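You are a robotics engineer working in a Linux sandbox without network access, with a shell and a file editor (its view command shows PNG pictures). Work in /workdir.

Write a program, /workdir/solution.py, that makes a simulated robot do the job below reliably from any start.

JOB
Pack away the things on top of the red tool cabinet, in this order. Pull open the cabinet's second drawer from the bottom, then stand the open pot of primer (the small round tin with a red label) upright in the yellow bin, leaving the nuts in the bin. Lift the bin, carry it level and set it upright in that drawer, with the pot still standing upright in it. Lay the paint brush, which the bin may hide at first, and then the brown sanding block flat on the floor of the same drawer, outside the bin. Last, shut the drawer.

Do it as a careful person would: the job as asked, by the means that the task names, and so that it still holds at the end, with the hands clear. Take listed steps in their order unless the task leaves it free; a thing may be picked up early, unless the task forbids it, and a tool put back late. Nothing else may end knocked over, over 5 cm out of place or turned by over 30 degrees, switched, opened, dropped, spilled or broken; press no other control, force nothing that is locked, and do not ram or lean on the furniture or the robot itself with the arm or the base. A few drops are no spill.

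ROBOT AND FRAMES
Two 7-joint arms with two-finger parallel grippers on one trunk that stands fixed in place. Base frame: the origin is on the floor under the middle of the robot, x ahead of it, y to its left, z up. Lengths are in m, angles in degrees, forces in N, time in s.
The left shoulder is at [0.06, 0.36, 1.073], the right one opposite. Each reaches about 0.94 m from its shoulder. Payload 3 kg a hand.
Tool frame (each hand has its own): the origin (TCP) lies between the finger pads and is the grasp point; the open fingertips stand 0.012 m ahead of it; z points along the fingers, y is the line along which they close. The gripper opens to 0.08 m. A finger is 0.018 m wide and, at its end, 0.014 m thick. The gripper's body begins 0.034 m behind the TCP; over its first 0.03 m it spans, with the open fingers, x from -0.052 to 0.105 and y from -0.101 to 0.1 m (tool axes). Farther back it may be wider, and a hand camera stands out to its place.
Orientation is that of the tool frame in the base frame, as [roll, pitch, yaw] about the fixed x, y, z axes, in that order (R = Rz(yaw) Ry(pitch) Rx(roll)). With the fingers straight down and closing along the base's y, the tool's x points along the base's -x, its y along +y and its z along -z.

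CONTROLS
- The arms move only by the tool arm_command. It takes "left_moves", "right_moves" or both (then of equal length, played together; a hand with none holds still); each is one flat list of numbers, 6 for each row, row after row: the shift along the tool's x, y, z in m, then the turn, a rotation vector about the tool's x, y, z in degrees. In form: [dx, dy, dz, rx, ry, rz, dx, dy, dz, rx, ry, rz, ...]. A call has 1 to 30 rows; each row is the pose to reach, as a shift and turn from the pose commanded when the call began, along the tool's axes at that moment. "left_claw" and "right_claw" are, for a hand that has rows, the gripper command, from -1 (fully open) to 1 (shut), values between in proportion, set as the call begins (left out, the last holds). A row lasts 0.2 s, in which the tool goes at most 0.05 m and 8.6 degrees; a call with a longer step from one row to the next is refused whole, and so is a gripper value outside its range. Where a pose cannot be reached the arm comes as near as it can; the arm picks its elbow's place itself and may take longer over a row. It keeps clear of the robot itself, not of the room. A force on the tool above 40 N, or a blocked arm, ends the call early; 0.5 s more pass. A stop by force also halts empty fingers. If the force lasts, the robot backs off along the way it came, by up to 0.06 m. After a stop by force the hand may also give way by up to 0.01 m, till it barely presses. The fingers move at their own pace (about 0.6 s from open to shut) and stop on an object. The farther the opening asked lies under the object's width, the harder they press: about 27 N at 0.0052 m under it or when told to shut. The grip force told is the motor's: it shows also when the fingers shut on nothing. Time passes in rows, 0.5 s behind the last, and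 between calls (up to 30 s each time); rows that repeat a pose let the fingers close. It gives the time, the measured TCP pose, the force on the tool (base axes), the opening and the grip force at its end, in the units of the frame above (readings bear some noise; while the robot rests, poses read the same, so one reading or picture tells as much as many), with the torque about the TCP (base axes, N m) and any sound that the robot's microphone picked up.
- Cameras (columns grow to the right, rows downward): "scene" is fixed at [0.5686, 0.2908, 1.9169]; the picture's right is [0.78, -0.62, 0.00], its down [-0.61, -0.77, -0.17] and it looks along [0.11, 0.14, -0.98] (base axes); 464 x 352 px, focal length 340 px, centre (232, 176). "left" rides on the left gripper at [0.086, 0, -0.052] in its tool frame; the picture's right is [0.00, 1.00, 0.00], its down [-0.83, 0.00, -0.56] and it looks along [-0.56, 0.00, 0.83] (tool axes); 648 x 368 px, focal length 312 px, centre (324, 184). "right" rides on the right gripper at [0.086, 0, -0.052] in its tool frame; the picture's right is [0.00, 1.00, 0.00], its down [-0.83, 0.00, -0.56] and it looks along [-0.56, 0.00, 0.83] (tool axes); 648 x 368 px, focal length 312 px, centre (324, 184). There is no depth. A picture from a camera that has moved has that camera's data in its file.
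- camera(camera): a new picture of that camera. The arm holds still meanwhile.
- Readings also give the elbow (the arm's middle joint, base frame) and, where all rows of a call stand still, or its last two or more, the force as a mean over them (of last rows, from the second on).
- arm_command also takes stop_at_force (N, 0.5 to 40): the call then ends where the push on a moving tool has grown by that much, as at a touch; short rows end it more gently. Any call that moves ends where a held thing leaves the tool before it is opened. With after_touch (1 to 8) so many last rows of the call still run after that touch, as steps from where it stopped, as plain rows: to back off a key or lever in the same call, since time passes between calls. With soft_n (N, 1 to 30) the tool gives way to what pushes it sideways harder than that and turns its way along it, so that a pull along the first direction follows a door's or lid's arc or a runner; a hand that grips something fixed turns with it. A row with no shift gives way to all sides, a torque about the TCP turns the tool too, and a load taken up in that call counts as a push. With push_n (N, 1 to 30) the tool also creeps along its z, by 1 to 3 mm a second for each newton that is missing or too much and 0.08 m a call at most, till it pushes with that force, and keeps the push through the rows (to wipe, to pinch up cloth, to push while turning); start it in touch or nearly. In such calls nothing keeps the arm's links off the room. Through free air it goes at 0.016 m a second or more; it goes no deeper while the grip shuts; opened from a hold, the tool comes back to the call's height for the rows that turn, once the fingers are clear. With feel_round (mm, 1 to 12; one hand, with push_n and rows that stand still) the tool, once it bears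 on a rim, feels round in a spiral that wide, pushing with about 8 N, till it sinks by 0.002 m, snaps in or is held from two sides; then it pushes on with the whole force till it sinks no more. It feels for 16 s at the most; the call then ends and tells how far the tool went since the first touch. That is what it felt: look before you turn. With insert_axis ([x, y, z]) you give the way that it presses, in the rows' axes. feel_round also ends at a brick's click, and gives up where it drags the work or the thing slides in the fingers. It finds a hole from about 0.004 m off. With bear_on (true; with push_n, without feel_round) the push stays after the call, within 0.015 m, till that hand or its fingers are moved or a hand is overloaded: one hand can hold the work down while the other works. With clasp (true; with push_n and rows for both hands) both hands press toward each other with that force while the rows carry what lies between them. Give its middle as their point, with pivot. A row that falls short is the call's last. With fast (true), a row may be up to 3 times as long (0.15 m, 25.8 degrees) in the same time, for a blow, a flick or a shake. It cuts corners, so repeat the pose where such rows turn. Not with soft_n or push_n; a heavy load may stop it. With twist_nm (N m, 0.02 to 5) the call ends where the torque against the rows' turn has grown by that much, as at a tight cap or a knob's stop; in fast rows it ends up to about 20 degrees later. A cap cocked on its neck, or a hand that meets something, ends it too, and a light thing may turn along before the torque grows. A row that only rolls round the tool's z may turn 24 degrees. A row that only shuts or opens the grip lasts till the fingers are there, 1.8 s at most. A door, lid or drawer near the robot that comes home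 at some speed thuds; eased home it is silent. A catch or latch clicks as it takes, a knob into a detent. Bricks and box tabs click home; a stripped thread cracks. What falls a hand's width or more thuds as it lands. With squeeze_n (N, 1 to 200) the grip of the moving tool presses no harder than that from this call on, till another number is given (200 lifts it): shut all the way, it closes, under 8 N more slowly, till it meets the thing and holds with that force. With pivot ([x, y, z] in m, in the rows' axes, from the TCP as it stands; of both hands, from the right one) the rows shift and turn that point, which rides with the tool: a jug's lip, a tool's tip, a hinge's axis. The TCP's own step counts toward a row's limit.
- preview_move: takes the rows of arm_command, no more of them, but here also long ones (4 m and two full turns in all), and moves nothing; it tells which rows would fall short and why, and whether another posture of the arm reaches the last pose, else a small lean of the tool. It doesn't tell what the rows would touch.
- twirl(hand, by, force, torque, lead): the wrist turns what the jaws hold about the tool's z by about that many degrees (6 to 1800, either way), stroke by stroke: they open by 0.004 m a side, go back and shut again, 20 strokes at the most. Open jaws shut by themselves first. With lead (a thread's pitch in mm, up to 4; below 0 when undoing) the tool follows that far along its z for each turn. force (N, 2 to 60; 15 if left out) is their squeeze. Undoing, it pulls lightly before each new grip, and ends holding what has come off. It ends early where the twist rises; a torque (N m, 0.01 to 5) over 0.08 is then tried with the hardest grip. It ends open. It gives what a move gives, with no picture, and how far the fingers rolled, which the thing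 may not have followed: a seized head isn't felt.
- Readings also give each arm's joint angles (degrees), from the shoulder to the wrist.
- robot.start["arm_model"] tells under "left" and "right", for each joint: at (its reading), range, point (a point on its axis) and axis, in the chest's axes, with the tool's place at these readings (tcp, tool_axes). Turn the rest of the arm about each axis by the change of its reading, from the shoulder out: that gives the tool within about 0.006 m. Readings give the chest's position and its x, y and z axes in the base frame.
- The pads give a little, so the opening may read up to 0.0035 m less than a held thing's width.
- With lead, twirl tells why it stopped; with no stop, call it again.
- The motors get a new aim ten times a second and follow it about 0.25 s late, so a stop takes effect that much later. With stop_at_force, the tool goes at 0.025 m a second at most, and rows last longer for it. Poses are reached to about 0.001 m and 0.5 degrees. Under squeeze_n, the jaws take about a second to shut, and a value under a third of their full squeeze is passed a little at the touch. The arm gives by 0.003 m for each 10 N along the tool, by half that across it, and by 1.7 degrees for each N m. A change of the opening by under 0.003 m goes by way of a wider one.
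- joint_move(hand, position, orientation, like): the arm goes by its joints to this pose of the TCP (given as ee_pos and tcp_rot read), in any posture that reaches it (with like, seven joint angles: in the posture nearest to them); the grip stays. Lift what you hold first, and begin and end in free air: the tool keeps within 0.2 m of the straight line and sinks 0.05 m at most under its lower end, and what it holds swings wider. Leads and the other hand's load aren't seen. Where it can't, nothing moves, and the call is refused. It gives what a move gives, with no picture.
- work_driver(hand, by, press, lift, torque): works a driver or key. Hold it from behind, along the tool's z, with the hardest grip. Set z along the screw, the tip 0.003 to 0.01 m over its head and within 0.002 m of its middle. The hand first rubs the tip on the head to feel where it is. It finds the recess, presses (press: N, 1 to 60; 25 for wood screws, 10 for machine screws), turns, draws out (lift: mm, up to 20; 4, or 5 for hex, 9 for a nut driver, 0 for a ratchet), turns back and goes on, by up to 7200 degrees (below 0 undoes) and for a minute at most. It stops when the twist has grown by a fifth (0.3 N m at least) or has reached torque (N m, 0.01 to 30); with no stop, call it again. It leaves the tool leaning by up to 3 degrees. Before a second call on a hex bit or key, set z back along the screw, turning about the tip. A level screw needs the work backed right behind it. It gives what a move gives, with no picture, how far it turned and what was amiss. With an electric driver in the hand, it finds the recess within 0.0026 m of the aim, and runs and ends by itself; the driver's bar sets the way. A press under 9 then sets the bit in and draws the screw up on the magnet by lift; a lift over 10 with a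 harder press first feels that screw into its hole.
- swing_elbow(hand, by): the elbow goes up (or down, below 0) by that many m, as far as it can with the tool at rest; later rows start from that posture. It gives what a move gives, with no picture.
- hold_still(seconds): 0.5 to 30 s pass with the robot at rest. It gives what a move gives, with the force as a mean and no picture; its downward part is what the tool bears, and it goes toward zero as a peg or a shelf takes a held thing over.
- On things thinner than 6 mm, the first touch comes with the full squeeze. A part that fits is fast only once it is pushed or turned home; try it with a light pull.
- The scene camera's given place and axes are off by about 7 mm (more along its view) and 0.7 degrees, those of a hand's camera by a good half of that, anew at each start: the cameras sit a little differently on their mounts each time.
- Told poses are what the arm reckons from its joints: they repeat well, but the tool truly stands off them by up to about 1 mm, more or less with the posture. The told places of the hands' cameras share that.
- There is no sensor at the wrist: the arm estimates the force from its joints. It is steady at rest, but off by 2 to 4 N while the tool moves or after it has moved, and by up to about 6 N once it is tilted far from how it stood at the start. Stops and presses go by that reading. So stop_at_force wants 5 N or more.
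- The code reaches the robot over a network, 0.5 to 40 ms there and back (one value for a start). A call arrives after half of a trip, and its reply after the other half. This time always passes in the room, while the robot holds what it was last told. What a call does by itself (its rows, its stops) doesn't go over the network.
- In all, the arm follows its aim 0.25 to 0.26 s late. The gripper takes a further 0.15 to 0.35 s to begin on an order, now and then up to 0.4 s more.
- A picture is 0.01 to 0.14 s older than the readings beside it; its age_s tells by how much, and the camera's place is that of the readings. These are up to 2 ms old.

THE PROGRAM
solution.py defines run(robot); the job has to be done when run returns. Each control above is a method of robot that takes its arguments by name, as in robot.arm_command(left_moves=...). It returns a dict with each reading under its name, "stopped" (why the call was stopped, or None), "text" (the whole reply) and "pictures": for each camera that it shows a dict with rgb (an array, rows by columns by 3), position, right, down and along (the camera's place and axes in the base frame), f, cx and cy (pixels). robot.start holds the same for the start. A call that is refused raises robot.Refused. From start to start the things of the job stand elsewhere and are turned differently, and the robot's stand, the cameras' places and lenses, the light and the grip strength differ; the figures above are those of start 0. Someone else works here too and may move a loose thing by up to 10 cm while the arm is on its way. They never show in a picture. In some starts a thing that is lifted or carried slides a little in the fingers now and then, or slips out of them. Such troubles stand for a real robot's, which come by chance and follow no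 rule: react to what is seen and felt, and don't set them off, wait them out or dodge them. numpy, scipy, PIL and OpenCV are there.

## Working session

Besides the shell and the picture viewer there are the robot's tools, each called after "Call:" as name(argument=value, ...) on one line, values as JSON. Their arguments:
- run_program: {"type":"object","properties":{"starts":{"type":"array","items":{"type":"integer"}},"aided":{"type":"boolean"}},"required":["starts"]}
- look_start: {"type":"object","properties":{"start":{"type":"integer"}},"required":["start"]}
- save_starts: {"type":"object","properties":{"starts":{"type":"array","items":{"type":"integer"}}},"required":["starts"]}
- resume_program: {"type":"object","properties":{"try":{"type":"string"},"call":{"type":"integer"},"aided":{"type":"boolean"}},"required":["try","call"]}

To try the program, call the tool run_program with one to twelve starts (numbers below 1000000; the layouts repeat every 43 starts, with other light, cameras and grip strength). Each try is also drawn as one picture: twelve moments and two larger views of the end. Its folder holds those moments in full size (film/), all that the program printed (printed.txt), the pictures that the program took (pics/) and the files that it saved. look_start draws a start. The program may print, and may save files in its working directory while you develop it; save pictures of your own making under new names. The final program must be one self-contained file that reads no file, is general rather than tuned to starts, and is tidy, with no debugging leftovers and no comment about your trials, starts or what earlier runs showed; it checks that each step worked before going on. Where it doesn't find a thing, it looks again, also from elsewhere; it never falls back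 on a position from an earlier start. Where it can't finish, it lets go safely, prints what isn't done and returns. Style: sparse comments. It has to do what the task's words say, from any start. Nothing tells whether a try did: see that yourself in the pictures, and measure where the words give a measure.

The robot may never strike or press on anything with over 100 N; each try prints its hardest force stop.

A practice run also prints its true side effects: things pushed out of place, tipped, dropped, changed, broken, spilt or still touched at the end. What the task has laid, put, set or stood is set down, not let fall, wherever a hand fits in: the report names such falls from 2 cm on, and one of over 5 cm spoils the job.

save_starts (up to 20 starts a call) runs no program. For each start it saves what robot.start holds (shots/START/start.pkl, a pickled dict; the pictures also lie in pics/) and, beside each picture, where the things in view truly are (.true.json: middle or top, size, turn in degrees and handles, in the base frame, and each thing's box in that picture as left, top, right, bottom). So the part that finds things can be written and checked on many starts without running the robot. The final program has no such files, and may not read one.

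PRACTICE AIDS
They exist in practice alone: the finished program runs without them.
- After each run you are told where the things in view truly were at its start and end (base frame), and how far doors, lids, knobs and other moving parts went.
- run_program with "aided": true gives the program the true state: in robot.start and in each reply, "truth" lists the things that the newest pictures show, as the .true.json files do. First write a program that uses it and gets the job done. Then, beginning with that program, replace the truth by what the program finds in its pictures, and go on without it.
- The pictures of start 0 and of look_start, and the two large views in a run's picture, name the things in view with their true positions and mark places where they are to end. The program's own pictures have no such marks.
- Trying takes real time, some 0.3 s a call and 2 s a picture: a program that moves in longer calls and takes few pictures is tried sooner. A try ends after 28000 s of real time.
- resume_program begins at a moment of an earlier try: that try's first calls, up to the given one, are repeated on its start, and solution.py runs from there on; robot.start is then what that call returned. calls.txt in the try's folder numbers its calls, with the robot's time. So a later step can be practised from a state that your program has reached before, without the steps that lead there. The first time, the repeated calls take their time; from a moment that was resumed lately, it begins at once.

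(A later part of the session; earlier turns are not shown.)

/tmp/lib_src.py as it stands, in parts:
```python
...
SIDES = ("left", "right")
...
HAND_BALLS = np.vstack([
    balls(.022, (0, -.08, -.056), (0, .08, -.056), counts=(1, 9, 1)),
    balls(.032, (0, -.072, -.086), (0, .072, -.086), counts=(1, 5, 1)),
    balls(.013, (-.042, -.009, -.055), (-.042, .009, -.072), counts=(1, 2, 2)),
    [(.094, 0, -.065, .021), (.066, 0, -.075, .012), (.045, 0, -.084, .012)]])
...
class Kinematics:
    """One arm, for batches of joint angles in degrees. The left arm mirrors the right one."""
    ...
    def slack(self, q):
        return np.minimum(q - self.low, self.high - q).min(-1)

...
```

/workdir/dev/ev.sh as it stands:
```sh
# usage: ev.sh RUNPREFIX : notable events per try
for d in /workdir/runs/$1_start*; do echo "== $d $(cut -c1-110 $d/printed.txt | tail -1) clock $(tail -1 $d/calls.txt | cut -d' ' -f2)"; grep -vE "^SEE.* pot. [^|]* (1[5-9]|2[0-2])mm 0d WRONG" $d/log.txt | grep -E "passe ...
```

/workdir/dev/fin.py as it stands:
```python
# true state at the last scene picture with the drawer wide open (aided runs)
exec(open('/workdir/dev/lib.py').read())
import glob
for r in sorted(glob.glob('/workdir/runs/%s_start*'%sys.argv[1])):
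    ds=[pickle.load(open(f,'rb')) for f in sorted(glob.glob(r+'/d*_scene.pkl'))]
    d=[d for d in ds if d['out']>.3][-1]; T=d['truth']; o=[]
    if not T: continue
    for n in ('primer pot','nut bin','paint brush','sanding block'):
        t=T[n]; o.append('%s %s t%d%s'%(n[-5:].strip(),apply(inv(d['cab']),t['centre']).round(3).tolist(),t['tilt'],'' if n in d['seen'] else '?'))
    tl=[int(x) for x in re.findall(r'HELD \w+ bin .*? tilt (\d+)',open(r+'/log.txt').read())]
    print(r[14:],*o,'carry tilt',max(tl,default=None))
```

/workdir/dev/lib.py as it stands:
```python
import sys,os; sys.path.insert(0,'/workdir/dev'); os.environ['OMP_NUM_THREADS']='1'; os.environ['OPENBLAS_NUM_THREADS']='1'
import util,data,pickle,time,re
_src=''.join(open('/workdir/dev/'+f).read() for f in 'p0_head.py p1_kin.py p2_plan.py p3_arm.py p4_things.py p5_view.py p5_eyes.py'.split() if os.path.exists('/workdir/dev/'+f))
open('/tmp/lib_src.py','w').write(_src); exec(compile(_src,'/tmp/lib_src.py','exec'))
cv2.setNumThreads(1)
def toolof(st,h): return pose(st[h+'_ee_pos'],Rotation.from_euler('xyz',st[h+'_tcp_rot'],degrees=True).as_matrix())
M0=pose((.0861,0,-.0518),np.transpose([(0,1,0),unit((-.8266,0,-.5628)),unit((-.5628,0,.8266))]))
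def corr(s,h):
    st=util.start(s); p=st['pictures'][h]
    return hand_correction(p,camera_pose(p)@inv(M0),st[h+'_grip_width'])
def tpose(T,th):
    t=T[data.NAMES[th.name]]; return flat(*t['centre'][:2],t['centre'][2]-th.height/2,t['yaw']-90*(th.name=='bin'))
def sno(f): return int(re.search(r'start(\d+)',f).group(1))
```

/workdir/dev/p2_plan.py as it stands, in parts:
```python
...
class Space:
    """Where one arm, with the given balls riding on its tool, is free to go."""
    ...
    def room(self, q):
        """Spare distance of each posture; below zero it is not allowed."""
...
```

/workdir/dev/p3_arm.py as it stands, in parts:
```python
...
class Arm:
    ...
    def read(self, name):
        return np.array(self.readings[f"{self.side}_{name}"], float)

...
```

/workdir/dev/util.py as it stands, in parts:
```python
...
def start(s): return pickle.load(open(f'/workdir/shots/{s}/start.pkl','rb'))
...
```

Call:
run_program(starts=[157,167,168,169,159,154], aided=true)

```text
start 157: the program ran to its end; ended at 621 s after 362 calls; force stops 0; side effects: none; picture: runs/034_start157/film.png
truly, at the start (base frame, m): fifth tool cabinet drawer middle [0.665, 0.3, 0.433], slid to 0.0 (shut 0.0, open 0.375); primer pot middle [0.777, 0.037, 0.997], turned -127.0 degrees; nut bin top [0.66, 0.3, 0.964], turned -180.0 degrees; nut bin middle [0.66, 0.3, 1.022], turned -180.0 degrees; paint brush middle [0.957, 0.266, 0.968], turned 99.0 degrees; sanding block middle [0.679, 0.571, 0.975], turned -138.0 degrees; nut middle [0.707, 0.349, 0.968], turned 51.0 degrees; nut middle [0.699, 0.319, 0.968], turned 14.0 degrees
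truly, at the end (base frame, m): fifth tool cabinet drawer middle [0.665, 0.3, 0.433], slid to -0.0 (shut 0.0, open 0.375); paint brush middle [0.707, 0.471, 0.374], turned -149.0 degrees; sanding block middle [0.772, 0.373, 0.381], turned -150.0 degrees; press die middle [0.52, -0.42, 1.018], slid to -0.0 (shut 0.0, open 0.007); marker pen middle [0.42, -0.6, 0.909], turned -175.0 degrees
truly, parts that move: fifth tool cabinet drawer slides from 0 (shut) to 375 (open) mm: 0 at the start, 0 to 351.2 on the way, -0 at the end; top tool cabinet drawer slides from 0 (shut) to 375 (open) mm: 0 at the start, 0 to 0 on the way, -0 at the end; right steel cupboard door turns from 0 (shut) to 105 (open) degrees: 0 at the start, 0 to 0 on the way, 0 at the end; fourth tool cabinet drawer slides from 0 (shut) to 375 (open) mm: 0 at the start, 0 to 0 on the way, 0 at the end; third tool cabinet drawer slides from 0 (shut) to 375 (open) mm: 0 at the start, 0 to 0 on the way, 0 at the end; second tool cabinet drawer slides from 0 (shut) to 375 (open) mm: 0 at the start, 0 to 0 on the way, 0 at the end; bottom tool cabinet drawer slides from 0 (shut) to 375 (open) mm: 0 at the start, 0 to 0 on the way, 0 at the end; press die slides from 0 (shut) to 7 (open) mm: -0 at the start, -0 to -0 on the way, -0 at the end
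All things are packed away and the drawer is shut.

start 167: the program ran to its end; ended at 586 s after 371 calls; force stops 0; side effects: none; picture: runs/034_start167/film.png
truly, at the start (base frame, m): fifth tool cabinet drawer middle [0.765, 0.1, 0.433], slid to 0.0 (shut 0.0, open 0.375); primer pot middle [0.807, -0.143, 0.997], turned -100.0 degrees; nut bin top [0.822, 0.048, 0.964], turned -88.0 degrees; nut bin middle [0.822, 0.048, 1.022], turned -88.0 degrees; paint brush middle [0.958, 0.253, 0.968], turned 73.0 degrees; sanding block middle [0.812, 0.281, 0.975], turned 175.0 degrees; nut middle [0.762, 0.003, 0.968], turned 122.0 degrees; nut middle [0.771, 0.046, 0.968], turned 93.0 degrees; nut middle [0.813, 0.003, 0.968], turned 140.0 degrees; nut middle [0.772, 0.093, 0.968], turned 143.0 degrees; nut middle [0.814, 0.045, 0.968], turned 134.0 degrees; nut middle [0.801, 0.086, 0.968], turned 106.0 degrees; nut middle [0.856, 0.015, 0.968], turned 146.0 degrees; nut middle [0.858, 0.055, 0.968], turned 134.0 degrees; nut middle [0.849, 0.081, 0.968], turned 118.0 degrees; nut middle [0.894, 0.009, 0.968], turned 133.0 degrees
truly, at the end (base frame, m): fifth tool cabinet drawer middle [0.4, 0.1, 0.433], slid to 0.3653 (shut 0.0, open 0.375); primer pot middle [0.449, -0.096, 0.415], turned -109.0 degrees; nut bin top [0.448, -0.092, 0.37], turned -90.0 degrees; nut bin middle [0.448, -0.092, 0.429], turned -90.0 degrees; fifth tool cabinet drawer inside top [0.496, 0.1, 0.366], turned -90.0 degrees; paint brush middle [0.445, 0.273, 0.374], turned 0.0 degrees; sanding block middle [0.447, 0.154, 0.381], turned -90.0 degrees
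truly, parts that move: fifth tool cabinet drawer slides from 0 (shut) to 375 (open) mm: 0 at the start, 0 to 365.3 on the way, 365.3 at the end; top tool cabinet drawer slides from 0 (shut) to 375 (open) mm: 0 at the start, 0 to 0 on the way, 0 at the end; second tool cabinet drawer slides from 0 (shut) to 375 (open) mm: 0 at the start, 0 to 0 on the way, 0 at the end; third tool cabinet drawer slides from 0 (shut) to 375 (open) mm: 0 at the start, 0 to 0 on the way, 0 at the end; fourth tool cabinet drawer slides from 0 (shut) to 375 (open) mm: 0 at the start, 0 to 0 on the way, 0 at the end; bottom tool cabinet drawer slides from 0 (shut) to 375 (open) mm: 0 at the start, 0 to 0 on the way, 0 at the end; right steel cupboard door turns from 0 (shut) to 105 (open) degrees: 0 at the start, 0 to 0 on the way, 0 at the end
Stopped: the left arm refused a move: it found no way there; nothing moved. Not done: shut the drawer.

start 168: the program ran to its end; ended at 539 s after 330 calls; force stops 0; side effects: none; picture: runs/034_start168/film.png
truly, at the start (base frame, m): fifth tool cabinet drawer middle [0.715, 0.15, 0.433], slid to 0.0 (shut 0.0, open 0.375); primer pot middle [0.659, -0.079, 0.997], turned -76.0 degrees; nut bin top [0.71, 0.15, 0.964], turned -180.0 degrees; nut bin middle [0.71, 0.15, 1.022], turned -180.0 degrees; paint brush middle [0.895, 0.125, 0.968], turned 75.0 degrees; sanding block middle [0.856, 0.429, 0.975], turned -163.0 degrees; nut middle [0.703, 0.081, 0.968], turned 16.0 degrees; nut middle [0.716, 0.114, 0.968], turned 42.0 degrees; nut middle [0.71, 0.202, 0.968], turned 1.0 degrees; nut middle [0.756, 0.072, 0.968], turned 41.0 degrees; nut middle [0.707, 0.158, 0.968], turned 42.0 degrees; nut middle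 [0.742, 0.122, 0.968], turned 26.0 degrees; nut middle [0.757, 0.199, 0.968], turned 51.0 degrees; nut middle [0.749, 0.17, 0.968], turned 14.0 degrees
truly, at the end (base frame, m): fifth tool cabinet drawer middle [0.715, 0.15, 0.433], slid to -0.0 (shut 0.0, open 0.375); sanding block middle [0.776, 0.205, 0.381], turned -89.0 degrees; press ram middle [0.57, -0.57, 1.146], slid to 0.0 (shut 0.0, open 0.045)
truly, parts that move: fifth tool cabinet drawer slides from 0 (shut) to 375 (open) mm: 0 at the start, 0 to 370.4 on the way, -0 at the end; press ram slides from 0 (shut) to 45 (open) mm: 0 at the start, 0 to 0 on the way, 0 at the end; top tool cabinet drawer slides from 0 (shut) to 375 (open) mm: 0 at the start, 0 to 0 on the way, 0 at the end; second tool cabinet drawer slides from 0 (shut) to 375 (open) mm: 0 at the start, 0 to 0 on the way, 0 at the end; third tool cabinet drawer slides from 0 (shut) to 375 (open) mm: 0 at the start, 0 to 0 on the way, 0 at the end; fourth tool cabinet drawer slides from 0 (shut) to 375 (open) mm: 0 at the start, 0 to 0 on the way, 0 at the end; bottom tool cabinet drawer slides from 0 (shut) to 375 (open) mm: 0 at the start, 0 to 0 on the way, 0 at the end; press die slides from 0 (shut) to 7 (open) mm: -0 at the start, -0 to -0 on the way, -0 at the end
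All things are packed away and the drawer is shut.

start 169: the program ran to its end; ended at 505 s after 327 calls; force stops 0; side effects: none; picture: runs/034_start169/film.png
truly, at the start (base frame, m): fifth tool cabinet drawer middle [0.715, -0.05, 0.433], slid to 0.0 (shut 0.0, open 0.375); primer pot middle [0.717, -0.26, 0.997], turned 57.0 degrees; nut bin top [0.751, -0.042, 0.964], turned 93.0 degrees; nut bin middle [0.751, -0.042, 1.022], turned 93.0 degrees; paint brush middle [0.946, -0.115, 0.968], turned 110.0 degrees; sanding block middle [0.745, 0.162, 0.975], turned -133.0 degrees; nut middle [0.76, 0.003, 0.968], turned -39.0 degrees; nut middle [0.772, -0.08, 0.968], turned -73.0 degrees; nut middle [0.802, -0.087, 0.968], turned -37.0 degrees; nut middle [0.81, 0.004, 0.968], turned -57.0 degrees
truly, at the end (base frame, m): fifth tool cabinet drawer middle [0.715, -0.05, 0.433], slid to -0.0 (shut 0.0, open 0.375); sanding block middle [0.77, 0.097, 0.381], turned 180.0 degrees
truly, parts that move: fifth tool cabinet drawer slides from 0 (shut) to 375 (open) mm: 0 at the start, 0 to 368.4 on the way, -0 at the end; top tool cabinet drawer slides from 0 (shut) to 375 (open) mm: 0 at the start, 0 to 0 on the way, 0 at the end; second tool cabinet drawer slides from 0 (shut) to 375 (open) mm: 0 at the start, 0 to 0 on the way, 0 at the end; third tool cabinet drawer slides from 0 (shut) to 375 (open) mm: 0 at the start, 0 to 0 on the way, 0 at the end; fourth tool cabinet drawer slides from 0 (shut) to 375 (open) mm: 0 at the start, 0 to 0 on the way, 0 at the end; bottom tool cabinet drawer slides from 0 (shut) to 375 (open) mm: 0 at the start, 0 to 0 on the way, 0 at the end; right steel cupboard door turns from 0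 (shut) to 105 (open) degrees: 0 at the start, 0 to 0 on the way, 0 at the end
All things are packed away and the drawer is shut.

start 159: the program ran to its end; ended at 418 s after 272 calls; force stops 1, the hardest at 40 N; side effects: none; picture: runs/034_start159/film.png
truly, at the start (base frame, m): fifth tool cabinet drawer middle [0.715, 0.25, 0.433], slid to 0.0 (shut 0.0, open 0.375); primer pot middle [0.851, 0.098, 0.997], turned 3.0 degrees; nut bin top [0.71, 0.25, 0.964], turned -180.0 degrees; nut bin middle [0.71, 0.25, 1.022], turned -180.0 degrees; paint brush middle [0.884, 0.32, 0.968], turned 63.0 degrees; sanding block middle [0.8, 0.52, 0.975], turned -101.0 degrees; nut middle [0.756, 0.172, 0.968], turned 41.0 degrees; nut middle [0.707, 0.258, 0.968], turned 42.0 degrees; nut middle [0.71, 0.301, 0.968], turned 1.0 degrees; nut middle [0.749, 0.269, 0.968], turned 14.0 degrees
truly, at the end (base frame, m): fifth tool cabinet drawer middle [0.715, 0.25, 0.433], slid to -0.0 (shut 0.0, open 0.375); paint brush middle [0.708, 0.301, 0.374], turned 120.0 degrees; sanding block middle [0.767, 0.419, 0.381], turned -90.0 degrees
truly, parts that move: fifth tool cabinet drawer slides from 0 (shut) to 375 (open) mm: 0 at the start, 0 to 370.4 on the way, -0 at the end; top tool cabinet drawer slides from 0 (shut) to 375 (open) mm: 0 at the start, 0 to 0 on the way, 0 at the end; second tool cabinet drawer slides from 0 (shut) to 375 (open) mm: 0 at the start, 0 to 0 on the way, 0 at the end; third tool cabinet drawer slides from 0 (shut) to 375 (open) mm: 0 at the start, 0 to 0 on the way, 0 at the end; fourth tool cabinet drawer slides from 0 (shut) to 375 (open) mm: 0 at the start, 0 to 0 on the way, 0 at the end; bottom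 tool cabinet drawer slides from 0 (shut) to 375 (open) mm: 0 at the start, 0 to 0 on the way, 0 at the end; right steel cupboard door turns from 0 (shut) to 105 (open) degrees: 0 at the start, 0 to 0 on the way, 0 at the end
All things are packed away and the drawer is shut.

start 154: the program ran to its end; ended at 588 s after 360 calls; force stops 0; side effects: none; picture: runs/034_start154/film.png
truly, at the start (base frame, m): fifth tool cabinet drawer middle [0.665, 0.2, 0.433], slid to 0.0 (shut 0.0, open 0.375); primer pot middle [0.879, -0.07, 0.997], turned -145.0 degrees; nut bin top [0.66, 0.2, 0.964], turned -180.0 degrees; nut bin middle [0.66, 0.2, 1.022], turned -180.0 degrees; paint brush middle [0.939, 0.197, 0.968], turned 97.0 degrees; sanding block middle [0.823, 0.383, 0.975], turned 36.0 degrees; nut middle [0.692, 0.172, 0.968], turned 26.0 degrees; nut middle [0.699, 0.219, 0.968], turned 14.0 degrees; nut middle [0.707, 0.249, 0.968], turned 51.0 degrees
truly, at the end (base frame, m): fifth tool cabinet drawer middle [0.665, 0.2, 0.433], slid to -0.0 (shut 0.0, open 0.375); sanding block middle [0.71, 0.177, 0.381], turned 90.0 degrees; press ram middle [0.52, -0.52, 1.146], slid to 0.0 (shut 0.0, open 0.045); press die middle [0.52, -0.52, 1.018], slid to -0.0 (shut 0.0, open 0.007)
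truly, parts that move: fifth tool cabinet drawer slides from 0 (shut) to 375 (open) mm: 0 at the start, 0 to 354.3 on the way, -0 at the end; top tool cabinet drawer slides from 0 (shut) to 375 (open) mm: 0 at the start, 0 to 0 on the way, 0 at the end; right steel cupboard door turns from 0 (shut) to 105 (open) degrees: 0 at the start, 0 to 0 on the way, 0 at the end; second tool cabinet drawer slides from 0 (shut) to 375 (open) mm: 0 at the start, 0 to 0 on the way, 0 at the end; fourth tool cabinet drawer slides from 0 (shut) to 375 (open) mm: 0 at the start, 0 to 0 on the way, 0 at the end; third tool cabinet drawer slides from 0 (shut) to 375 (open) mm: 0 at the start, 0 to 0 on the way, 0 at the end; bottom tool cabinet drawer slides from 0 (shut) to 375 (open) mm: 0 at the start, 0 to 0 on the way, 0 at the end; press ram slides from 0 (shut) to 45 (open) mm: 0 at the start, 0 to 0 on the way, 0 at the end
All things are packed away and the drawer is shut.
```

```bash
cd /workdir; bash dev/ev.sh 034 200; grep -n "NOT LIFTED\|^BACK" runs/034*/log.txt; tail -32 runs/034_start167/log.txt | cut -c1-230
```

```text
== /workdir/runs/034_start154 All things are packed away and the drawer is shut. clock 587.7
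P pot right 0.96 0.14 -0.24 0.96; P pot left 1.11 0.152 -0.001 0.973; P bin left 0.73 -0.157 -0.19 0.366; DRAG brush; P brush left 1.28 -0.157 0.17 0.366; 
   REFUSED left [-112.    71.3   76.7  159.3  -95.6   67.8   58.3] it found no way there; nothing moved
   REFUSED left [-109.7   43.6   80.4  162.1  -73.1   44.4   48.9] it found no way there; nothing moved
   REFUSED left [-108.6   29.8   82.3  163.5  -61.9   32.7   44.1] it found no way there; nothing moved
P sanding block left 1.77 -0.157 -0.03 0.366; 
== /workdir/runs/034_start157 All things are packed away and the drawer is shut. clock 621.1
P pot left 0.99 0.15 -0.001 0.973; P bin left 0.79 -0.157 -0.19 0.366; DRAG brush; P brush left 1.05 -0.157 0.17 0.366; 
  #190 318.4 l arm_c moves=13 p[0.56, 0.454, 1.013] F[-1.4, 0.5, -0.3] w0.0 21.8 STOP row 12: the held thing left the tool
HELD advance brush [0.659, 0.346, 0.968] tilt 0 slid [  21. -136.   40.] w 0.0 pot tilt 0
P brush left 1.16 -0.157 0.17 0.366; 
  #219 387.4 l arm_c moves=12 p[0.463, 0.459, 1.014] F[0.0, -0.6, -0.5] w0.0 21.9 STOP row 12: the held thing left the tool heard: thud
HELD advance brush [0.333, 0.447, 0.374] tilt 0 slid [ 68.  84. 636.] w 0.0 pot tilt 0
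P brush left 1.05 -0.157 0.17 0.366; P sanding block left 1.44 -0.097 0.07 0.366; 
== /workdir/runs/034_start159 All things are packed away and the drawer is shut. clock 418.3
P pot left 3.79 0.151 0.001 0.973; P bin left 0.66 -0.165 -0.19 0.366; P brush left 1.67 -0.225 0.05 0.366; 
  #163 253.8 l arm_c moves=21 stop_at_force=5.45 p[0.37, 0.233, 0.38] F[0.8, -1.3, 2.0] w0.0304 28.7 STOP row 17: the force on the tool passed its limit at 40 N (the readings are from after the stop)
P sanding block left 1.01 -0.165 0.17 0.366; 
== /workdir/runs/034_start167 Stopped: the left arm refused a move: it found no way there; nothing moved. Not done: shut the drawer. clock 585.8
P pot right 0.89 0.14 -0.24 0.96; P bin left 1.82 0.14 0. 0.96; P pot left 1.41 0.147 0.003 0.973; 
REPLAN bin
REPLAN top
P bin left 0.61 -0.164 -0.19 0.366; DRAG brush; P sanding block left 1.45 0.14 -0.06 0.96; DRAG brush; P brush left 0.82 -0.164 0.17 0.366; P sanding block left 1.00 -0.164 0.05 0.366; 
   REFUSED left [  34.    67.3   21.3  103.4 -149.1    0.4 -173.6] it found no way there; nothing moved
   REFUSED left [  34.    67.3   21.3  103.4 -149.1    0.4 -173.6] it found no way there; nothing moved
   REFUSED left [  34.    67.3   21.3  103.4 -149.1    0.4 -173.6] it found no way there; nothing moved
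== /workdir/runs/034_start168 All things are packed away and the drawer is shut. clock 538.8
SEE #16 l pot- d1.00/0.30/0.23 LOST | bin+ d0.96/0.92 3mm -1d | brush+ d0.98/0.87 2mm 1d | block+ d0.97/0.86 4mm 0d
P pot left 1.17 0.151 -0. 0.973; P bin left 0.64 -0.164 -0.19 0.366; DRAG brush; P brush left 0.97 -0.164 0.01 0.366; 
  #165 268.0 l arm_c moves=13 p[0.556, 0.193, 1.014] F[-1.8, 1.3, 1.6] w0.0 21.0 STOP row 10: the held thing left the tool
HELD advance brush [0.66, 0.171, 0.968] tilt 0 slid [-88. -91.  42.] w 0.0 pot tilt 0
P brush left 0.99 -0.164 0.01 0.366; 
FAILED aim
P brush left 1.24 -0.164 -0.01 0.366; 
  #197 332.4 l arm_c moves=13 p[0.532, 0.187, 1.013] F[-1.7, 0.8, 2.6] w0.0 21.4 STOP row 9: the held thing left the tool
HELD advance brush [0.626, 0.179, 0.972] tilt 5 slid [83. 81. 38.] w 0.0 pot tilt 0
P brush left 1.36 -0.164 0.17 0.366; P sanding block left 1.57 -0.164 0.05 0.366; 
== /workdir/runs/034_start169 All things are packed away and the drawer is shut. clock 504.8
P bin right 1.17 0.17 0. 0.96; P pot right 0.94 0.174 -0.003 0.973; P bin left 0.68 -0.165 -0.19 0.366; 
HELD advance bin [0.393, -0.24, 0.632] tilt 9 slid [ -2. -14.  23.] w 0.009 pot tilt 9
HELD advance bin [0.392, -0.24, 0.448] tilt 9 slid [ -2. -14.  23.] w 0.009 pot tilt 9
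DRAG brush; P brush right 1.15 -0.165 0.01 0.366; P sanding block left 0.69 -0.165 0.15 0.366; 
  #340 547.7 l joint dq 0.4 p[0.384, 0.098, 1.193] F[0.0, -1.3, 1.2] T[0.11, -0.11, -0.02] w0.0801 0.1 q[26, -31, 1, 136, 29, 71, 16] 
  #341 548.9 l joint dq 0.2 p[0.314, 0.208, 1.208] F[-0.6, -0.8, 1.8] T[-0.01, -0.09, 0.13] w0.0801 0.2 q[21, -51, 1, 143, 14, 85, 8] 
  #342 550.2 l joint dq 0.4 p[0.237, 0.312, 1.199] F[-0.3, -0.6, -0.1] T[-0.09, -0.06, 0.08] w0.0801 0.0 q[15, -70, 0, 150, 0, 100, 0] 
SEE #343 s pot+ n0.94/0.52/0.18 4mm 0d | bin+ n0.82/0.64 5mm -0d | brush+ n0.99/0.73 2mm -0d | block+ n0.99/0.84 1mm -0d
SEE #344 s pot+ n0.94/0.52/0.18 4mm 0d | bin+ n0.82/0.63 5mm -0d | brush+ n0.99/0.73 2mm -0d | block+ n0.99/0.83 1mm -0d
  #345 553.9 l arm_c moves=4 claw=1.0 p[0.237, 0.312, 1.199] F[0.6, -1.2, -0.2] T[-0.04, 0.03, 0.16] w0.0 33.1 q[15, -70, 0, 150, 0, 100, 0] 
  #346 555.7 l joint dq 0.3 p[0.227, 0.307, 1.187] F[0.3, 1.2, -0.4] T[-0.18, 0.09, 0.07] w0.0 32.2 q[16, -70, 7, 151, -4, 102, 11] 
  #347 557.1 l joint dq 0.5 p[0.329, 0.31, 1.21] F[0.4, 1.0, 0.0] T[-0.29, 0.03, 0.04] w0.0 32.8 q[18, -53, 9, 145, -22, 89, -12] 
  #348 558.4 l joint dq 1.0 p[0.435, 0.273, 1.216] F[1.9, 0.1, 0.5] T[-0.3, 0.2, 0.29] w0.0 32.4 q[22, -36, 9, 139, -40, 78, -35] 
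  #349 560.4 l joint dq 1.1 p[0.527, 0.196, 1.188] F[1.9, 0.7, 0.2] T[-0.35, 0.11, 0.1] w0.0 32.2 q[24, -19, 11, 133, -58, 66, -58] 
  #350 561.8 l joint dq 0.6 p[0.586, 0.093, 1.114] F[2.2, 0.3, 3.3] T[-0.42, 0.5, 0.14] w0.0 31.9 q[25, -2, 13, 126, -76, 53, -81] 
  #351 563.0 l joint dq 0.4 p[0.592, -0.013, 1.0] F[3.2, 0.0, 3.4] T[-0.38, 0.59, 0.04] w0.0 31.8 q[27, 15, 14, 120, -93, 41, -104] 
  #352 564.3 l joint dq 1.9 p[0.54, -0.092, 0.862] F[1.5, -1.9, 4.7] T[0.03, 0.49, 0.11] w0.0 32.5 q[30, 31, 14, 114, -111, 28, -126] 
  #353 565.7 l joint dq 1.6 p[0.439, -0.125, 0.722] F[1.4, 1.0, 2.4] T[-0.15, 0.28, 0.02] w0.0 32.5 q[32, 48, 16, 108, -130, 16, -148] 
  #354 567.7 l joint dq 2.7 p[0.309, -0.106, 0.601] F[0.1, -0.7, 0.9] T[-0.05, -0.02, 0.05] w0.0 32.4 q[33, 65, 19, 101, -149, 4, -170] 
   REFUSED left [  34.    67.3   21.3  103.4 -149.1    0.4 -173.6] it found no way there; nothing moved
  #355 568.4 l joint dq 1.3 p[0.274, -0.103, 0.596] F[0.9, -1.3, 1.4] T[0.1, 0.03, 0.1] w0.0 32.6 q[35, 66, 19, 102, -150, 2, -171] 
   REFUSED left [  34.    67.3   21.3  103.4 -149.1    0.4 -173.6] it found no way there; nothing moved
  #356 569.2 l joint dq 1.5 p[0.256, -0.101, 0.594] F[0.9, 1.3, 1.2] T[-0.21, 0.18, 0.11] w0.0 32.7 q[35, 66, 20, 102, -150, 1, -171] 
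   REFUSED left [  34.    67.3   21.3  103.4 -149.1    0.4 -173.6] it found no way there; nothing moved
  #357 570.9 l arm_c moves=4 claw=0.5 p[0.256, -0.101, 0.594] F[0.0, 1.1, 1.6] T[-0.14, 0.2, 0.13] w0.0199 0.0 q[35, 66, 20, 102, -150, 1, -171] 
  #358 572.4 l joint dq 0.4 p[0.268, -0.102, 0.599] F[1.0, -0.4, 1.1] T[0.03, 0.0, 0.05] w0.0199 0.1 q[36, 66, 18, 101, -150, -1, -171] 
  #359 574.0 l joint dq 1.7 p[0.307, -0.117, 0.627] F[0.7, 0.3, 1.8] T[-0.17, 0.03, 0.11] w0.0199 0.0 q[36, 61, 18, 103, -147, 3, -164] 
  #360 575.2 l joint dq 0.9 p[0.442, -0.13, 0.748] F[1.2, -0.5, 2.7] T[-0.02, 0.23, 0.02] w0.0199 0.0 q[34, 44, 15, 109, -127, 15, -144] 
  #361 576.5 l joint dq 1.1 p[0.547, -0.086, 0.887] F[3.3, -0.4, 4.1] T[-0.21, 0.44, 0.1] w0.0199 0.1 q[29, 28, 14, 115, -108, 28, -124] 
  #362 577.7 l joint dq 2.0 p[0.602, 0.007, 1.022] F[2.7, 0.4, 3.5] T[-0.41, 0.25, -0.01] w0.0199 0.1 q[26, 12, 13, 121, -91, 40, -103] 
  #363 579.0 l joint dq 2.3 p[0.595, 0.121, 1.13] F[1.3, -1.7, 2.8] T[-0.46, 0.18, 0.22] w0.0199 0.1 q[23, -5, 11, 127, -73, 51, -83] 
  #364 580.2 l joint dq 2.2 p[0.535, 0.228, 1.196] F[1.8, 0.6, 2.3] T[-0.48, 0.27, -0.04] w0.0199 0.1 q[20, -21, 9, 133, -54, 63, -62] 
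  #365 581.4 l joint dq 1.0 p[0.442, 0.302, 1.219] F[1.7, 0.3, 1.2] T[-0.28, 0.16, 0.1] w0.0199 0.1 q[19, -37, 5, 138, -36, 75, -42] 
  #366 582.8 l joint dq 0.6 p[0.337, 0.328, 1.213] F[2.1, 0.4, 1.1] T[-0.33, 0.23, 0.01] w0.0199 0.1 q[17, -54, 3, 144, -18, 88, -21] 
  #367 584.1 l joint dq 0.5 p[0.236, 0.312, 1.199] F[0.5, 0.1, 0.6] T[-0.19, 0.0, 0.09] w0.0199 0.0 q[14, -70, 0, 150, 0, 100, 0] 
  #368 585.8 r arm_c moves=4 claw=-0.2 p[0.237, -0.312, 1.2] F[-1.8, -1.7, 0.6] T[0.21, -0.17, 0.07] w0.0479 0.1 q[14, -70, 0, 150, 0, 100, 0] 
```

```bash
cd /workdir; grep -n -B4 -A4 "passed its limit" runs/034_start159/log.txt | cut -c1-250; python dev/fin.py 034; cat dev/p1_kin.py
```

```text
161-  #159 246.8 l arm_c moves=2 p[0.37, 0.233, 0.568] F[1.1, -1.9, -3.0] T[0.21, -0.06, 0.07] w0.0304 29.2 q[31, 57, -11, 136, -43, -4, 7] 
162-  #160 247.9 l joint dq 1.1 p[0.37, 0.233, 0.543] F[1.0, 0.6, -0.6] T[-0.07, -0.08, 0.03] w0.0304 29.1 q[29, 62, -11, 130, -58, -3, 21] 
163-  #161 249.9 l arm_c moves=7 p[0.37, 0.233, 0.41] F[3.0, 0.1, -1.0] T[-0.07, 0.2, 0.04] w0.0304 29.2 q[29, 86, -10, 107, -53, -4, 20] 
164-HELD advance brush [0.331, 0.301, 0.405] tilt 1 slid [ 3.  1. -0.] w 0.0304 pot tilt 0
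165:  #163 253.8 l arm_c moves=21 stop_at_force=5.45 p[0.37, 0.233, 0.38] F[0.8, -1.3, 2.0] T[0.13, -0.13, 0.08] w0.0304 28.7 q[27, 91, -9, 101, -52, -3, 18] STOP row 17: the force on the tool passed its limit at 40 N (the readings are from after the
166-HELD down brush [0.331, 0.301, 0.375] tilt 1 slid [4. 1. 0.] w 0.0304 pot tilt 0
167-  #165 255.5 l arm_c moves=4 claw=-0.38 p[0.37, 0.233, 0.38] F[0.9, -0.7, 0.2] T[0.06, 0.02, 0.14] w0.0554 0.1 q[27, 91, -9, 101, -52, -3, 18] 
168-  #166 256.9 l arm_c moves=4 p[0.376, 0.222, 0.439] F[0.3, 0.2, -2.4] T[0.03, -0.07, -0.08] w0.0554 0.0 q[29, 80, -9, 112, -52, -3, 19] 
169-  #167 258.2 l joint dq 0.2 p[0.388, 0.231, 0.445] F[0.9, -0.5, -1.7] T[-0.05, 0.08, 0.15] w0.0554 0.1 q[28, 79, -10, 112, -51, -3, 20] 
034_start154 r pot [-0.159, -0.196, 0.415] t0 t bin [-0.154, -0.195, 0.429] t0 brush [-0.16, 0.169, 0.374] t0 block [-0.157, -0.031, 0.381] t0 carry tilt 1
034_start157 r pot [-0.155, -0.192, 0.415] t0 t bin [-0.152, -0.195, 0.429] t0 brush [-0.159, 0.168, 0.374] t0 block [-0.095, 0.071, 0.381] t0 carry tilt 2
034_start159 r pot [-0.163, -0.194, 0.415] t0 t bin [-0.163, -0.194, 0.429] t0 brush [-0.226, 0.053, 0.374] t0 block [-0.164, 0.171, 0.381] t0 carry tilt 4
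034_start167 r pot [-0.162, -0.199, 0.415] t0 t bin [-0.163, -0.195, 0.429] t0 brush [-0.167, 0.17, 0.374] t0 block [-0.165, 0.051, 0.381] t0 carry tilt 2
034_start168 r pot [-0.164, -0.192, 0.415] t0 t bin [-0.168, -0.195, 0.429] t0 brush [-0.168, 0.171, 0.374] t0 block [-0.157, 0.052, 0.381] t0 carry tilt 2
034_start169 r pot [-0.17, -0.195, 0.415] t0 t bin [-0.167, -0.195, 0.429] t0 brush [-0.17, 0.009, 0.374] t0 block [-0.164, 0.149, 0.381] t0 carry tilt 9

# ---------------------------------------------------------------- the arms

LINKS = [(0, 0, 0), (0, 0, -1), (0, .316, 1), (.0825, 0, 1), (-.0825, .384, -1), (0, 0, 1), (.088, 0, 1)]
SIGN = np.array([1, 1, 1, -1, 1, -1, 1])
ZERO = np.array([0, 0, 0, 0, 0, 180, 45])
TOOL = shift(z=0.207) @ turn("z", 135)
MIRROR = np.diag([1.0, -1.0, 1.0, 1.0])
LINK_BALLS = [
    [(0, -.075, 0, .062), (0, -.03, 0, .064), (0, 0, -.11, .065), (0, 0, -.17, .065)],
    [(0, 0, .03, .064), (0, 0, .075, .062), (0, -.06, .025, .06), (0, -.12, 0, .06), (0, -.175, 0, .06)],
    [(0, 0, -.09, .062), (.03, .02, -.05, .06), (.082, .06, 0, .058), (.082, .025, 0, .058)],
    [(0, 0, .025, .058), (0, 0, .06, .058), (-.082, .1, 0, .06), (-.045, .055, .015, .06)],
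    [(0, 0, -.22, .06), (0, .04, -.18, .052), (0, .075, -.135, .036), (0, .085, -.095, .036),
     (0, .09, -.055, .04), (0, .082, 0, .052), (0, .035, 0, .052)],
    [(0, 0, -.005, .054), (.045, .02, 0, .052), (.088, .038, 0, .052), (.088, -.012, 0, .05)],
    [(0, 0, .075, .047), (.035, .035, .082, .028), (.052, .052, .085, .022)]]
HAND_BALLS = np.vstack([
    balls(.022, (0, -.08, -.056), (0, .08, -.056), counts=(1, 9, 1)),
    balls(.032, (0, -.072, -.086), (0, .072, -.086), counts=(1, 5, 1)),
    balls(.013, (-.042, -.009, -.055), (-.042, .009, -.072), counts=(1, 2, 2)),
    [(.094, 0, -.065, .021), (.066, 0, -.075, .012), (.045, 0, -.084, .012)]])
HAND_EDGES = np.vstack([
    balls(.006, (-.014, -.095, -.04), (.014, .095, -.04), counts=(2, 15, 1)),
    balls(.004, (-.048, -.014, -.048), (-.048, .014, -.048), counts=(1, 4, 1)),
    balls(.005, (.085, -.014, -.053), (.1, .014, -.058), counts=(2, 3, 1))])


def finger_balls(opening):
    y = opening / 2
    return np.array([(0, s * (y + dy), z, r) for s in (-1, 1)
                     for dy, z, r in ((.007, .003, .009), (.009, -.01, .011), (.014, -.026, .013))])


class Kinematics:
    """One arm, for batches of joint angles in degrees. The left arm mirrors the right one."""

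    def __init__(self, side, start):
        model = start["arm_model"][side]
        self.flip = MIRROR if side == "left" else np.eye(4)
        self.shoulder = np.add(start["chest position"], model["point"][0])
        self.low, self.high = np.transpose(model["range"])

    def frames(self, q):
        angles = np.radians(np.atleast_2d(q) * SIGN + ZERO)
        c, s = np.cos(angles)[..., None], np.sin(angles)[..., None]
        F = np.zeros((len(angles), 8, 4, 4))
        F[:, :, 3, 3] = 1
        x, y, z = self.flip[:3, :3]
        p = self.shoulder
        for i, (a, d, twist) in enumerate(LINKS):
            if twist:
                y, z = twist * z, -twist * y
            p = p + a * x + d * z
            x, y = c[:, i] * x + s[:, i] * y, c[:, i] * y - s[:, i] * x
            F[:, i, :3, 0], F[:, i, :3, 1], F[:, i, :3, 2], F[:, i, :3, 3] = x, y, z, p
        F[:, 7] = F[:, 6] @ TOOL @ self.flip
        return F

    def tool(self, q):
        return self.frames(q)[0, 7]

    def postures(self, T, count=48):
        """All postures that reach T, for a spread of angles of the last joint."""
        T = self.flip @ shift(*-self.shoulder) @ T @ self.flip @ inv(TOOL)
        q7 = np.radians(np.linspace(self.low[6] + 3, self.high[6] - 3, count) + ZERO[6])
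        q7, branch = np.tile(q7, 2), np.repeat([1, -1], count)
        c, s = np.cos(q7)[:, None], np.sin(q7)[:, None]
        x6, z6 = c * T[:3, 0] - s * T[:3, 1], s * T[:3, 0] + c * T[:3, 1]
        y6 = -T[:3, 2]
        w = .088 * x6 - T[:3, 3]
        upper, fore = np.hypot(.316, .0825), np.hypot(.384, .0825)
        with np.errstate(invalid="ignore", divide="ignore"):
            inner = np.arccos((upper ** 2 + fore ** 2 - (w * w).sum(1)) / (2 * upper * fore))
            q4 = inner - np.pi - np.arctan2(.0825, .316) - np.arctan2(.0825, .384)
            across = .0825 - .0825 * np.cos(q4) - .316 * np.sin(q4)
            along = .0825 * np.sin(q4) - .316 * np.cos(q4) - .384
            wx, wy = (w * x6).sum(1), w @ y6
            q6 = np.arctan2(wx, wy) + branch * np.arccos(along / np.hypot(wx, wy))
            q6 = (q6 + np.pi / 3) % (2 * np.pi) - np.pi / 3
            c, s = np.cos(q6)[:, None], np.sin(q6)[:, None]
            x5, z5, y5 = c * x6 - s * y6, s * x6 + c * y6, -z6
            q5 = -np.arctan2((w * y5).sum(1) / across, (w * x5).sum(1) / across)
        c, s = np.cos(q5)[:, None], np.sin(q5)[:, None]
        x4, z4 = c * x5 - s * y5, -s * x5 - c * y5
        c, s = np.cos(q4)[:, None], np.sin(q4)[:, None]
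        x3, z3, y3 = c * x4 - s * z5, s * x4 + c * z5, -z4
        found = []
        for k in (1, -1):
            q1 = np.arctan2(k * z3[:, 1], k * z3[:, 0])
            q3 = np.arctan2(k * y3[:, 2], -k * x3[:, 2])
            found.append(np.column_stack([q1, k * np.arccos(np.clip(z3[:, 2], -1, 1)), q3, q4, q5, q6, q7]))
        q = (np.degrees(np.vstack(found)) - ZERO) * SIGN
        return q[self.slack(q) > 2]

    def slack(self, q):
        return np.minimum(q - self.low, self.high - q).min(-1)

    @staticmethod
    def regularity(q):
        """How many degrees postures keep from those where the elbow or the shoulder loses a freedom."""
        return np.min([q[:, 3] - 31, 162 - q[:, 3], np.hypot(q[:, 1], np.abs(q[:, 2]) - 90) - 19], 0)

    def jacobian(self, F):
        axes = F[:, :7, :3, 2] * (SIGN * self.flip[1, 1])[:, None]
        J = np.concatenate([np.cross(axes, F[:, 7:, :3, 3] - F[:, :7, :3, 3]), 0.3 * axes], 2)
        return J.transpose(0, 2, 1)

    def settle(self, q, T, rounds=4):
        """Newton steps from the postures q to the pose T: the new postures, and which of them arrived."""
        for k in range(rounds + 1):
            F = self.frames(q)
            spin = np.cross(F[:, 7, :3, :3], T[:3, :3], axis=-2).sum(-1) / 2
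            error = np.hstack([T[:3, 3] - F[:, 7, :3, 3], 0.3 * spin])
            if k == rounds:
                return q, np.linalg.norm(error, axis=1) < 4e-4
            J = self.jacobian(F)
            Jt = J.transpose(0, 2, 1)
            dq = np.degrees(Jt @ np.linalg.solve(J @ Jt + 2e-5 * np.eye(6), error[..., None]))[..., 0]
            q = q + dq / np.maximum(1, np.abs(dq).max(1, keepdims=True) / 20)

    def self_motion(self, q):
        return np.linalg.svd(self.jacobian(self.frames(q)))[2][:, -1]

    def body(self, q, extra):
        """Centres of the balls of the arm's links and of the balls `extra` that ride with the tool."""
        F = self.frames(q)
        parts = [np.array(b) for b in LINK_BALLS] + [extra]
        centres = [(F[:, i, :3, :3] @ b[:, :3].T + F[:, i, :3, 3:]) for i, b in enumerate(parts)]
        link = np.concatenate([np.full(len(b), i) for i, b in enumerate(parts)])
        return np.concatenate(centres, 2).transpose(0, 2, 1), np.concatenate([b[:, 3] for b in parts]), link
```

```bash
cd /workdir/dev; cat > q6.py <<'E'
exec(open('/workdir/dev/lib.py').read())
import glob
K={h:Kinematics(h,util.start(0)) for h in SIDES}
print(K['left'].low,K['left'].high)
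ok=[];bad=[]
for f in sorted(glob.glob('/workdir/runs/0[123]*_start*/log.txt')):
    prev={}
    for l in open(f):
        m=re.match(r'  #\d+ \S+ ([lr]) (\w+) .* q\[(.*?)\]',l)
        if m:
            q=np.array(m[3].split(','),float); prev[m[1]]=q
            if m[2]=='joint': ok.append(q)
        m=re.match(r'   REFUSED (\w+) \[(.*?)\] (.*)',l)
        if m:
            q=np.array(m[2].split(),float); sp=Space(K[m[1]],[],np.zeros((0,4)),HAND_BALLS)
            print(f[14:27],m[1][0],q.round().astype(int).tolist(),'from',prev.get(m[1][0],np.zeros(7)).astype(int).tolist(),'slack %.1f room %.3f'%(K[m[1]].slack(q),sp.room(q)[0]),m[3][:30])
ok=np.array(ok); print(len(ok),ok.min(0),ok.max(0))
for j in range(7): print(j+1,np.sort(ok[:,j])[:8],np.sort(ok[:,j])[-8:])
print(ok[ok[:,5]<5][:,4:].astype(int).tolist())
E
python q6.py
```

```text
[-164.  -99. -164.    6. -164.  -33. -209.] [164.  99. 164. 174. 164. 179. 119.]
034_start154/ l [-112, 71, 77, 159, -96, 68, 58] from [-108, 16, 84, 165, -51, 21, 39] slack 14.7 room 0.013 it found no way there; nothing
034_start154/ l [-110, 44, 80, 162, -73, 44, 49] from [-108, 16, 84, 165, -51, 21, 39] slack 11.9 room -0.000 it found no way there; nothing
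034_start154/ l [-109, 30, 82, 164, -62, 33, 44] from [-108, 16, 84, 165, -51, 21, 39] slack 10.5 room -0.007 it found no way there; nothing
034_start167/ l [34, 67, 21, 103, -149, 0, -174] from [33, 65, 19, 101, -149, 4, -170] slack 14.9 room 0.016 it found no way there; nothing
034_start167/ l [34, 67, 21, 103, -149, 0, -174] from [35, 66, 19, 102, -150, 2, -171] slack 14.9 room 0.016 it found no way there; nothing
034_start167/ l [34, 67, 21, 103, -149, 0, -174] from [35, 66, 20, 102, -150, 1, -171] slack 14.9 room 0.016 it found no way there; nothing
8603 [-156.  -92. -153.   32. -155.  -25. -199.] [155.  95. 154. 161. 156. 160. 112.]
1 [-156. -154. -154. -151. -150. -149. -146. -145.] [142. 142. 144. 144. 146. 148. 149. 155.]
2 [-92. -90. -90. -89. -89. -88. -88. -87.] [90. 91. 91. 92. 92. 92. 93. 95.]
3 [-153. -149. -146. -145. -144. -144. -143. -143.] [136. 137. 140. 143. 144. 145. 148. 154.]
4 [32. 34. 35. 38. 39. 39. 39. 40.] [159. 160. 160. 160. 160. 160. 160. 161.]
5 [-155. -155. -154. -152. -152. -152. -152. -152.] [151. 152. 152. 154. 155. 155. 156. 156.]
6 [-25. -25. -25. -24. -24. -23. -22. -22.] [128. 128. 130. 133. 134. 140. 144. 160.]
7 [-199. -199. -197. -197. -197. -197. -197. -196.] [108. 108. 109. 109. 109. 109. 111. 112.]
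[[-7, -1, 68], [-68, -1, -143], [26, -2, -66], [22, -6, -55], [25, -7, -48], [28, -7, -41], [31, -7, -34], [-93, 2, -111], [-114, -17, -128], [-123, -14, -142], [-141, -10, -147], [-144, -10, -150], [-146, -9, -174], [-22, -5, -162], [-101, 0, -175], [-111, 3, -180], [-131, 4, -180], [-18, -15, 26], [-11, -4, 32], [-135, 3, -120], [-154, -4, -148], [-150, 3, -163], [132, 0, -75], [13, -2, 26], [12, 4, 25], [126, 0, -85], [128, -1, -82], [131, -1, -81], [136, -2, -82], [16, 3, -157], [12, -8, 34], [31, -8, 34], [33, -8, 36], [51, -10, 34], [60, -14, 43], [86, -18, 31], [74, -1, 26], [-106, 0, -187], [-115, 1, -191], [-122, 2, -196], [-131, -7, -175], [-125, -4, -178], [-121, -1, -178], [-133, -2, -179], [-106, 2, -184], [-119, 0, -196], [-127, -7, -173], [-122, -4, -169], [-116, -1, -166], [-111, 3, -162], [-122, -6, -60], [-117, 0, -64], [-117, 2, -63], [-126, 2, -170], [-132, -5, -176], [-81, 3, -162], [-95, 4, -173], [-106, 2, -186], [-120, 2, -196], [-128, -8, -172], [-118, -4, -173], [-116, -2, -167], [-110, 1, -165], [95, 4, -13], [-11, 3, 48], [-132, -3, -178], [-82, 3, -158], [-91, 4, -168], [-100, 3, -178], [-110, 3, -188], [-121, 2, -195], [-114, 1, -159], [-8, -12, -52], [-7, -10, -47], [-5, -6, -43], [-3, -4, -39], [-1, 0, -34], [-125, -4, -58], [-121, 0, -62], [-120, 1, -62], [-130, -3, -180], [129, -6, -46], [-29, -5, 40], [16, 4, 18], [22, -1, 13], [22, -3, 13], [28, -4, 8], [28, -6, 8], [29, -10, 10], [32, -14, 10], [41, -15, 2], [-49, 3, 92], [-114, -4, -116], [-123, -4, -121], [-128, -3, -125], [-137, -6, -149], [-144, -9, -176], [-144, -8, -176], [-102, 0, -172], [-111, 1, -180], [-122, 2, -188], [-134, 3, -194], [14, 4, 20], [16, 4, 22], [19, 3, 26], [13, 1, 29], [13, -2, 28], [12, -5, 26], [4, -8, 32], [2, -11, 31], [-4, 2, 32], [127, 4, -45], [126, -6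, -42], [-13, -22, 51], [-15, -14, 48], [-17, -6, 44], [-12, 2, 34], [-6, 2, 52], [-11, 4, 57], [-148, -6, -159], [-144, 3, -177], [16, -3, 34], [16, 0, 41], [-41, 2, 14], [-43, -3, 9], [-50, -9, 2], [-57, -16, -2], [-45, 2, -4], [-1, -4, 30], [5, 3, 33], [-123, -9, -74], [-121, -10, -73], [-113, 2, -68], [-138, 4, -189], [20, -3, 22], [32, -4, 45], [0, -16, 16], [0, -16, 16], [-7, -12, 14], [-13, -8, 10], [-10, -4, 1], [-15, 0, -3], [-151, 4, -76], [-115, -14, -83], [-112, -8, -83], [-109, -2, -85], [-10, -12, -125], [-9, -12, -119], [-7, -13, -113], [-6, -14, -104], [-4, -13, -101], [0, -9, -93], [-3, -1, -80], [25, -17, 4], [36, -21, -7], [38, -23, -7], [43, -24, -13], [44, -25, -23], [42, -25, -32], [36, -24, -34], [37, -25, -45], [34, -12, -44], [34, 2, -44], [-119, -10, -68], [-115, -8, -64], [-110, -4, -61], [-77, 1, -161], [-89, 2, -169], [-100, 2, -178], [-110, 2, -188], [-122, 1, -194], [-114, 0, -158], [4, 4, 26], [8, 2, 23], [7, -1, 23], [13, -2, 19], [11, 4, 18], [-134, -3, -177], [-101, 1, -181], [-111, 1, -189], [-121, 2, -196], [-116, 1, -160], [-59, -2, -41], [-132, -3, -179], [113, -4, -35], [123, -18, -47], [106, 0, -19], [8, 0, 64], [100, 2, -34], [110, -11, -46], [114, -22, -49], [104, -1, -23], [2, -4, 58], [4, 0, 57], [-76, 2, -138], [-61, -6, -145], [-61, 2, -131], [-128, 2, 92], [-141, 4, -179], [-87, 2, -171], [-98, 3, -181], [-109, 2, -189], [-120, 2, -197], [-126, -5, -176], [-123, -6, -60], [-120, 1, -63], [-119, 3, -63], [-132, -3, -180], [129, -1, -73], [-3, -3, 18], [-9, 3, 24], [-111, -2, -139], [-134, -11, -163], [-138, -12, -166], [-145, -15, -175], [-28, -3, -15], [-30, 1, -7], [-130, 0, -132], [-151, -12, -163], [-143, -9, -176], [-8, -4, 2], [-114, -16, -82], [-113, -10, -82], [-109, -5, -84], [-108, -3, -83], [-105, 3, -81], [-34, -12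, -25], [-28, -2, -18], [5, 4, 58], [14, -7, 38], [17, -6, 42], [22, -5, 47], [-120, -15, -75], [-117, -10, -72], [-110, -1, -70], [-112, 3, -179], [-120, 1, -187], [-130, 0, -195], [-132, -2, -162], [18, -5, 16], [9, -6, -162], [7, -9, -160], [6, -10, -159], [5, -10, -158], [24, -9, -176], [23, -8, -167], [16, -6, -139], [18, -2, -124], [19, 3, -108], [-145, -4, -176], [-143, -2, -174], [1, 3, -119], [-68, -1, 47], [-98, 0, -182], [-109, 1, -189], [-120, 0, -195], [-116, 2, -157], [-121, -5, -61], [-117, 2, -65], [-116, 4, -65], [-119, 4, -169], [-131, -3, -179], [42, -3, -27], [46, -12, -17], [47, -14, -15], [48, -17, -8], [25, -12, 17], [25, -14, 17], [34, -16, 6], [40, -18, -1], [40, -16, 7], [43, -14, 13], [48, -11, 19], [-117, 4, -91], [-98, 4, -157], [-122, -2, -166], [-139, -7, -184], [-132, 0, -194], [1, -13, -10], [-6, 3, -7], [-152, 4, -76], [-117, -19, -79], [-112, -19, -78], [-97, -18, -78], [-88, -14, -72], [-82, -11, -63], [2, -4, 36], [4, -4, 38], [8, -5, 41], [12, -7, 46], [16, -8, 50], [9, 3, 55], [-58, 2, -13], [-48, 2, -4], [51, -2, -1], [49, -9, -1], [46, -16, -1], [43, -19, -1], [-124, 3, 44], [-125, 2, 46], [-124, 3, 42], [-122, 3, 37], [-123, 3, 35], [-128, -1, 24], [-131, -4, 11], [-134, -8, -2], [-140, -14, -15], [-146, -19, -26], [-125, -3, -53], [93, 2, -170], [-146, 3, -132], [-130, 4, 88], [-129, 2, 93], [18, -13, -57], [31, -3, -58], [-146, 0, -87], [-124, -13, -74], [-127, 2, -69], [-141, 2, -176], [-100, 1, -182], [-110, 1, -189], [-120, 1, -196], [-128, -6, -173], [-121, -4, -171], [-115, -2, -168], [-110, 1, -164], [12, -12, 23], [15, -13, 25], [18, -12, 29], [45, -12, 10], [47, -12, 14], [-122, -6, -59], [-120, 0, -62], [-119, 2, -61], [-132, -4, -179], [120, 4, -34], [127, -6, -44], [30, 1, 60], [7, -2, 29], [-12, -5, -6], [-31, 2, 25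], [-19, -8, 28], [-16, 2, 42], [-116, 4, -54], [-151, 3, -78], [-116, -17, -81], [-114, -10, -80], [-111, -5, -82], [-105, 3, -76], [-106, 3, -187], [-121, 0, -194], [-124, 2, -170], [-133, -4, -177], [54, -6, -13], [51, -7, -14], [48, -8, -14], [45, 3, -19], [22, -13, 19], [21, -14, 20], [30, -16, 10], [36, -18, 3], [39, -20, -3], [37, -19, -2], [28, -19, -5], [24, -19, -13], [15, -19, -16], [13, -16, -17], [11, -14, -17], [7, -11, -14], [6, -9, -15], [104, 2, -142], [92, -8, -144], [74, -13, -136], [-120, 4, -91], [-136, 2, -166], [-146, -8, -175], [-146, -7, -175], [44, 1, -11], [47, -10, -9], [47, -14, -7], [47, -18, -5], [46, -18, -4], [-2, 3, 24], [9, -8, 36], [18, -3, 34], [21, 2, 36], [-151, 2, -87], [-114, -13, -90], [-110, -5, -88], [-105, 1, -88], [-140, -6, -175], [-143, -8, -177], [-58, -3, 21], [-51, -3, 20], [-45, -5, 26], [-47, -6, 22], [-49, -8, 19], [-52, -9, 15], [-50, -4, 16], [-41, 0, 11], [-42, 1, 11], [128, 1, -74], [129, 1, -72], [-16, -10, 27], [-21, -7, 22], [-24, -5, 18], [-27, -3, 13], [38, -7, 84], [54, -5, 69], [64, 0, 63], [-149, 4, -170], [-150, 2, -171], [-150, 1, -171], [-150, -1, -171], [-147, 3, -164], [-118, 0, -171], [-124, 3, -177], [14, 3, 19], [2, -7, 16], [1, -1, 30], [2, 0, 31], [3, 0, 33], [10, 1, 30], [-64, -4, 7], [-116, -7, -76], [-110, -4, -75], [-103, -1, -78], [-89, 4, -74], [-94, 0, -178], [-110, -9, -196], [-115, -3, -197], [-122, 1, -195], [-105, -2, -149], [-99, -8, -142], [-94, -14, -134], [-131, 3, -170], [-134, -4, -176]]
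```

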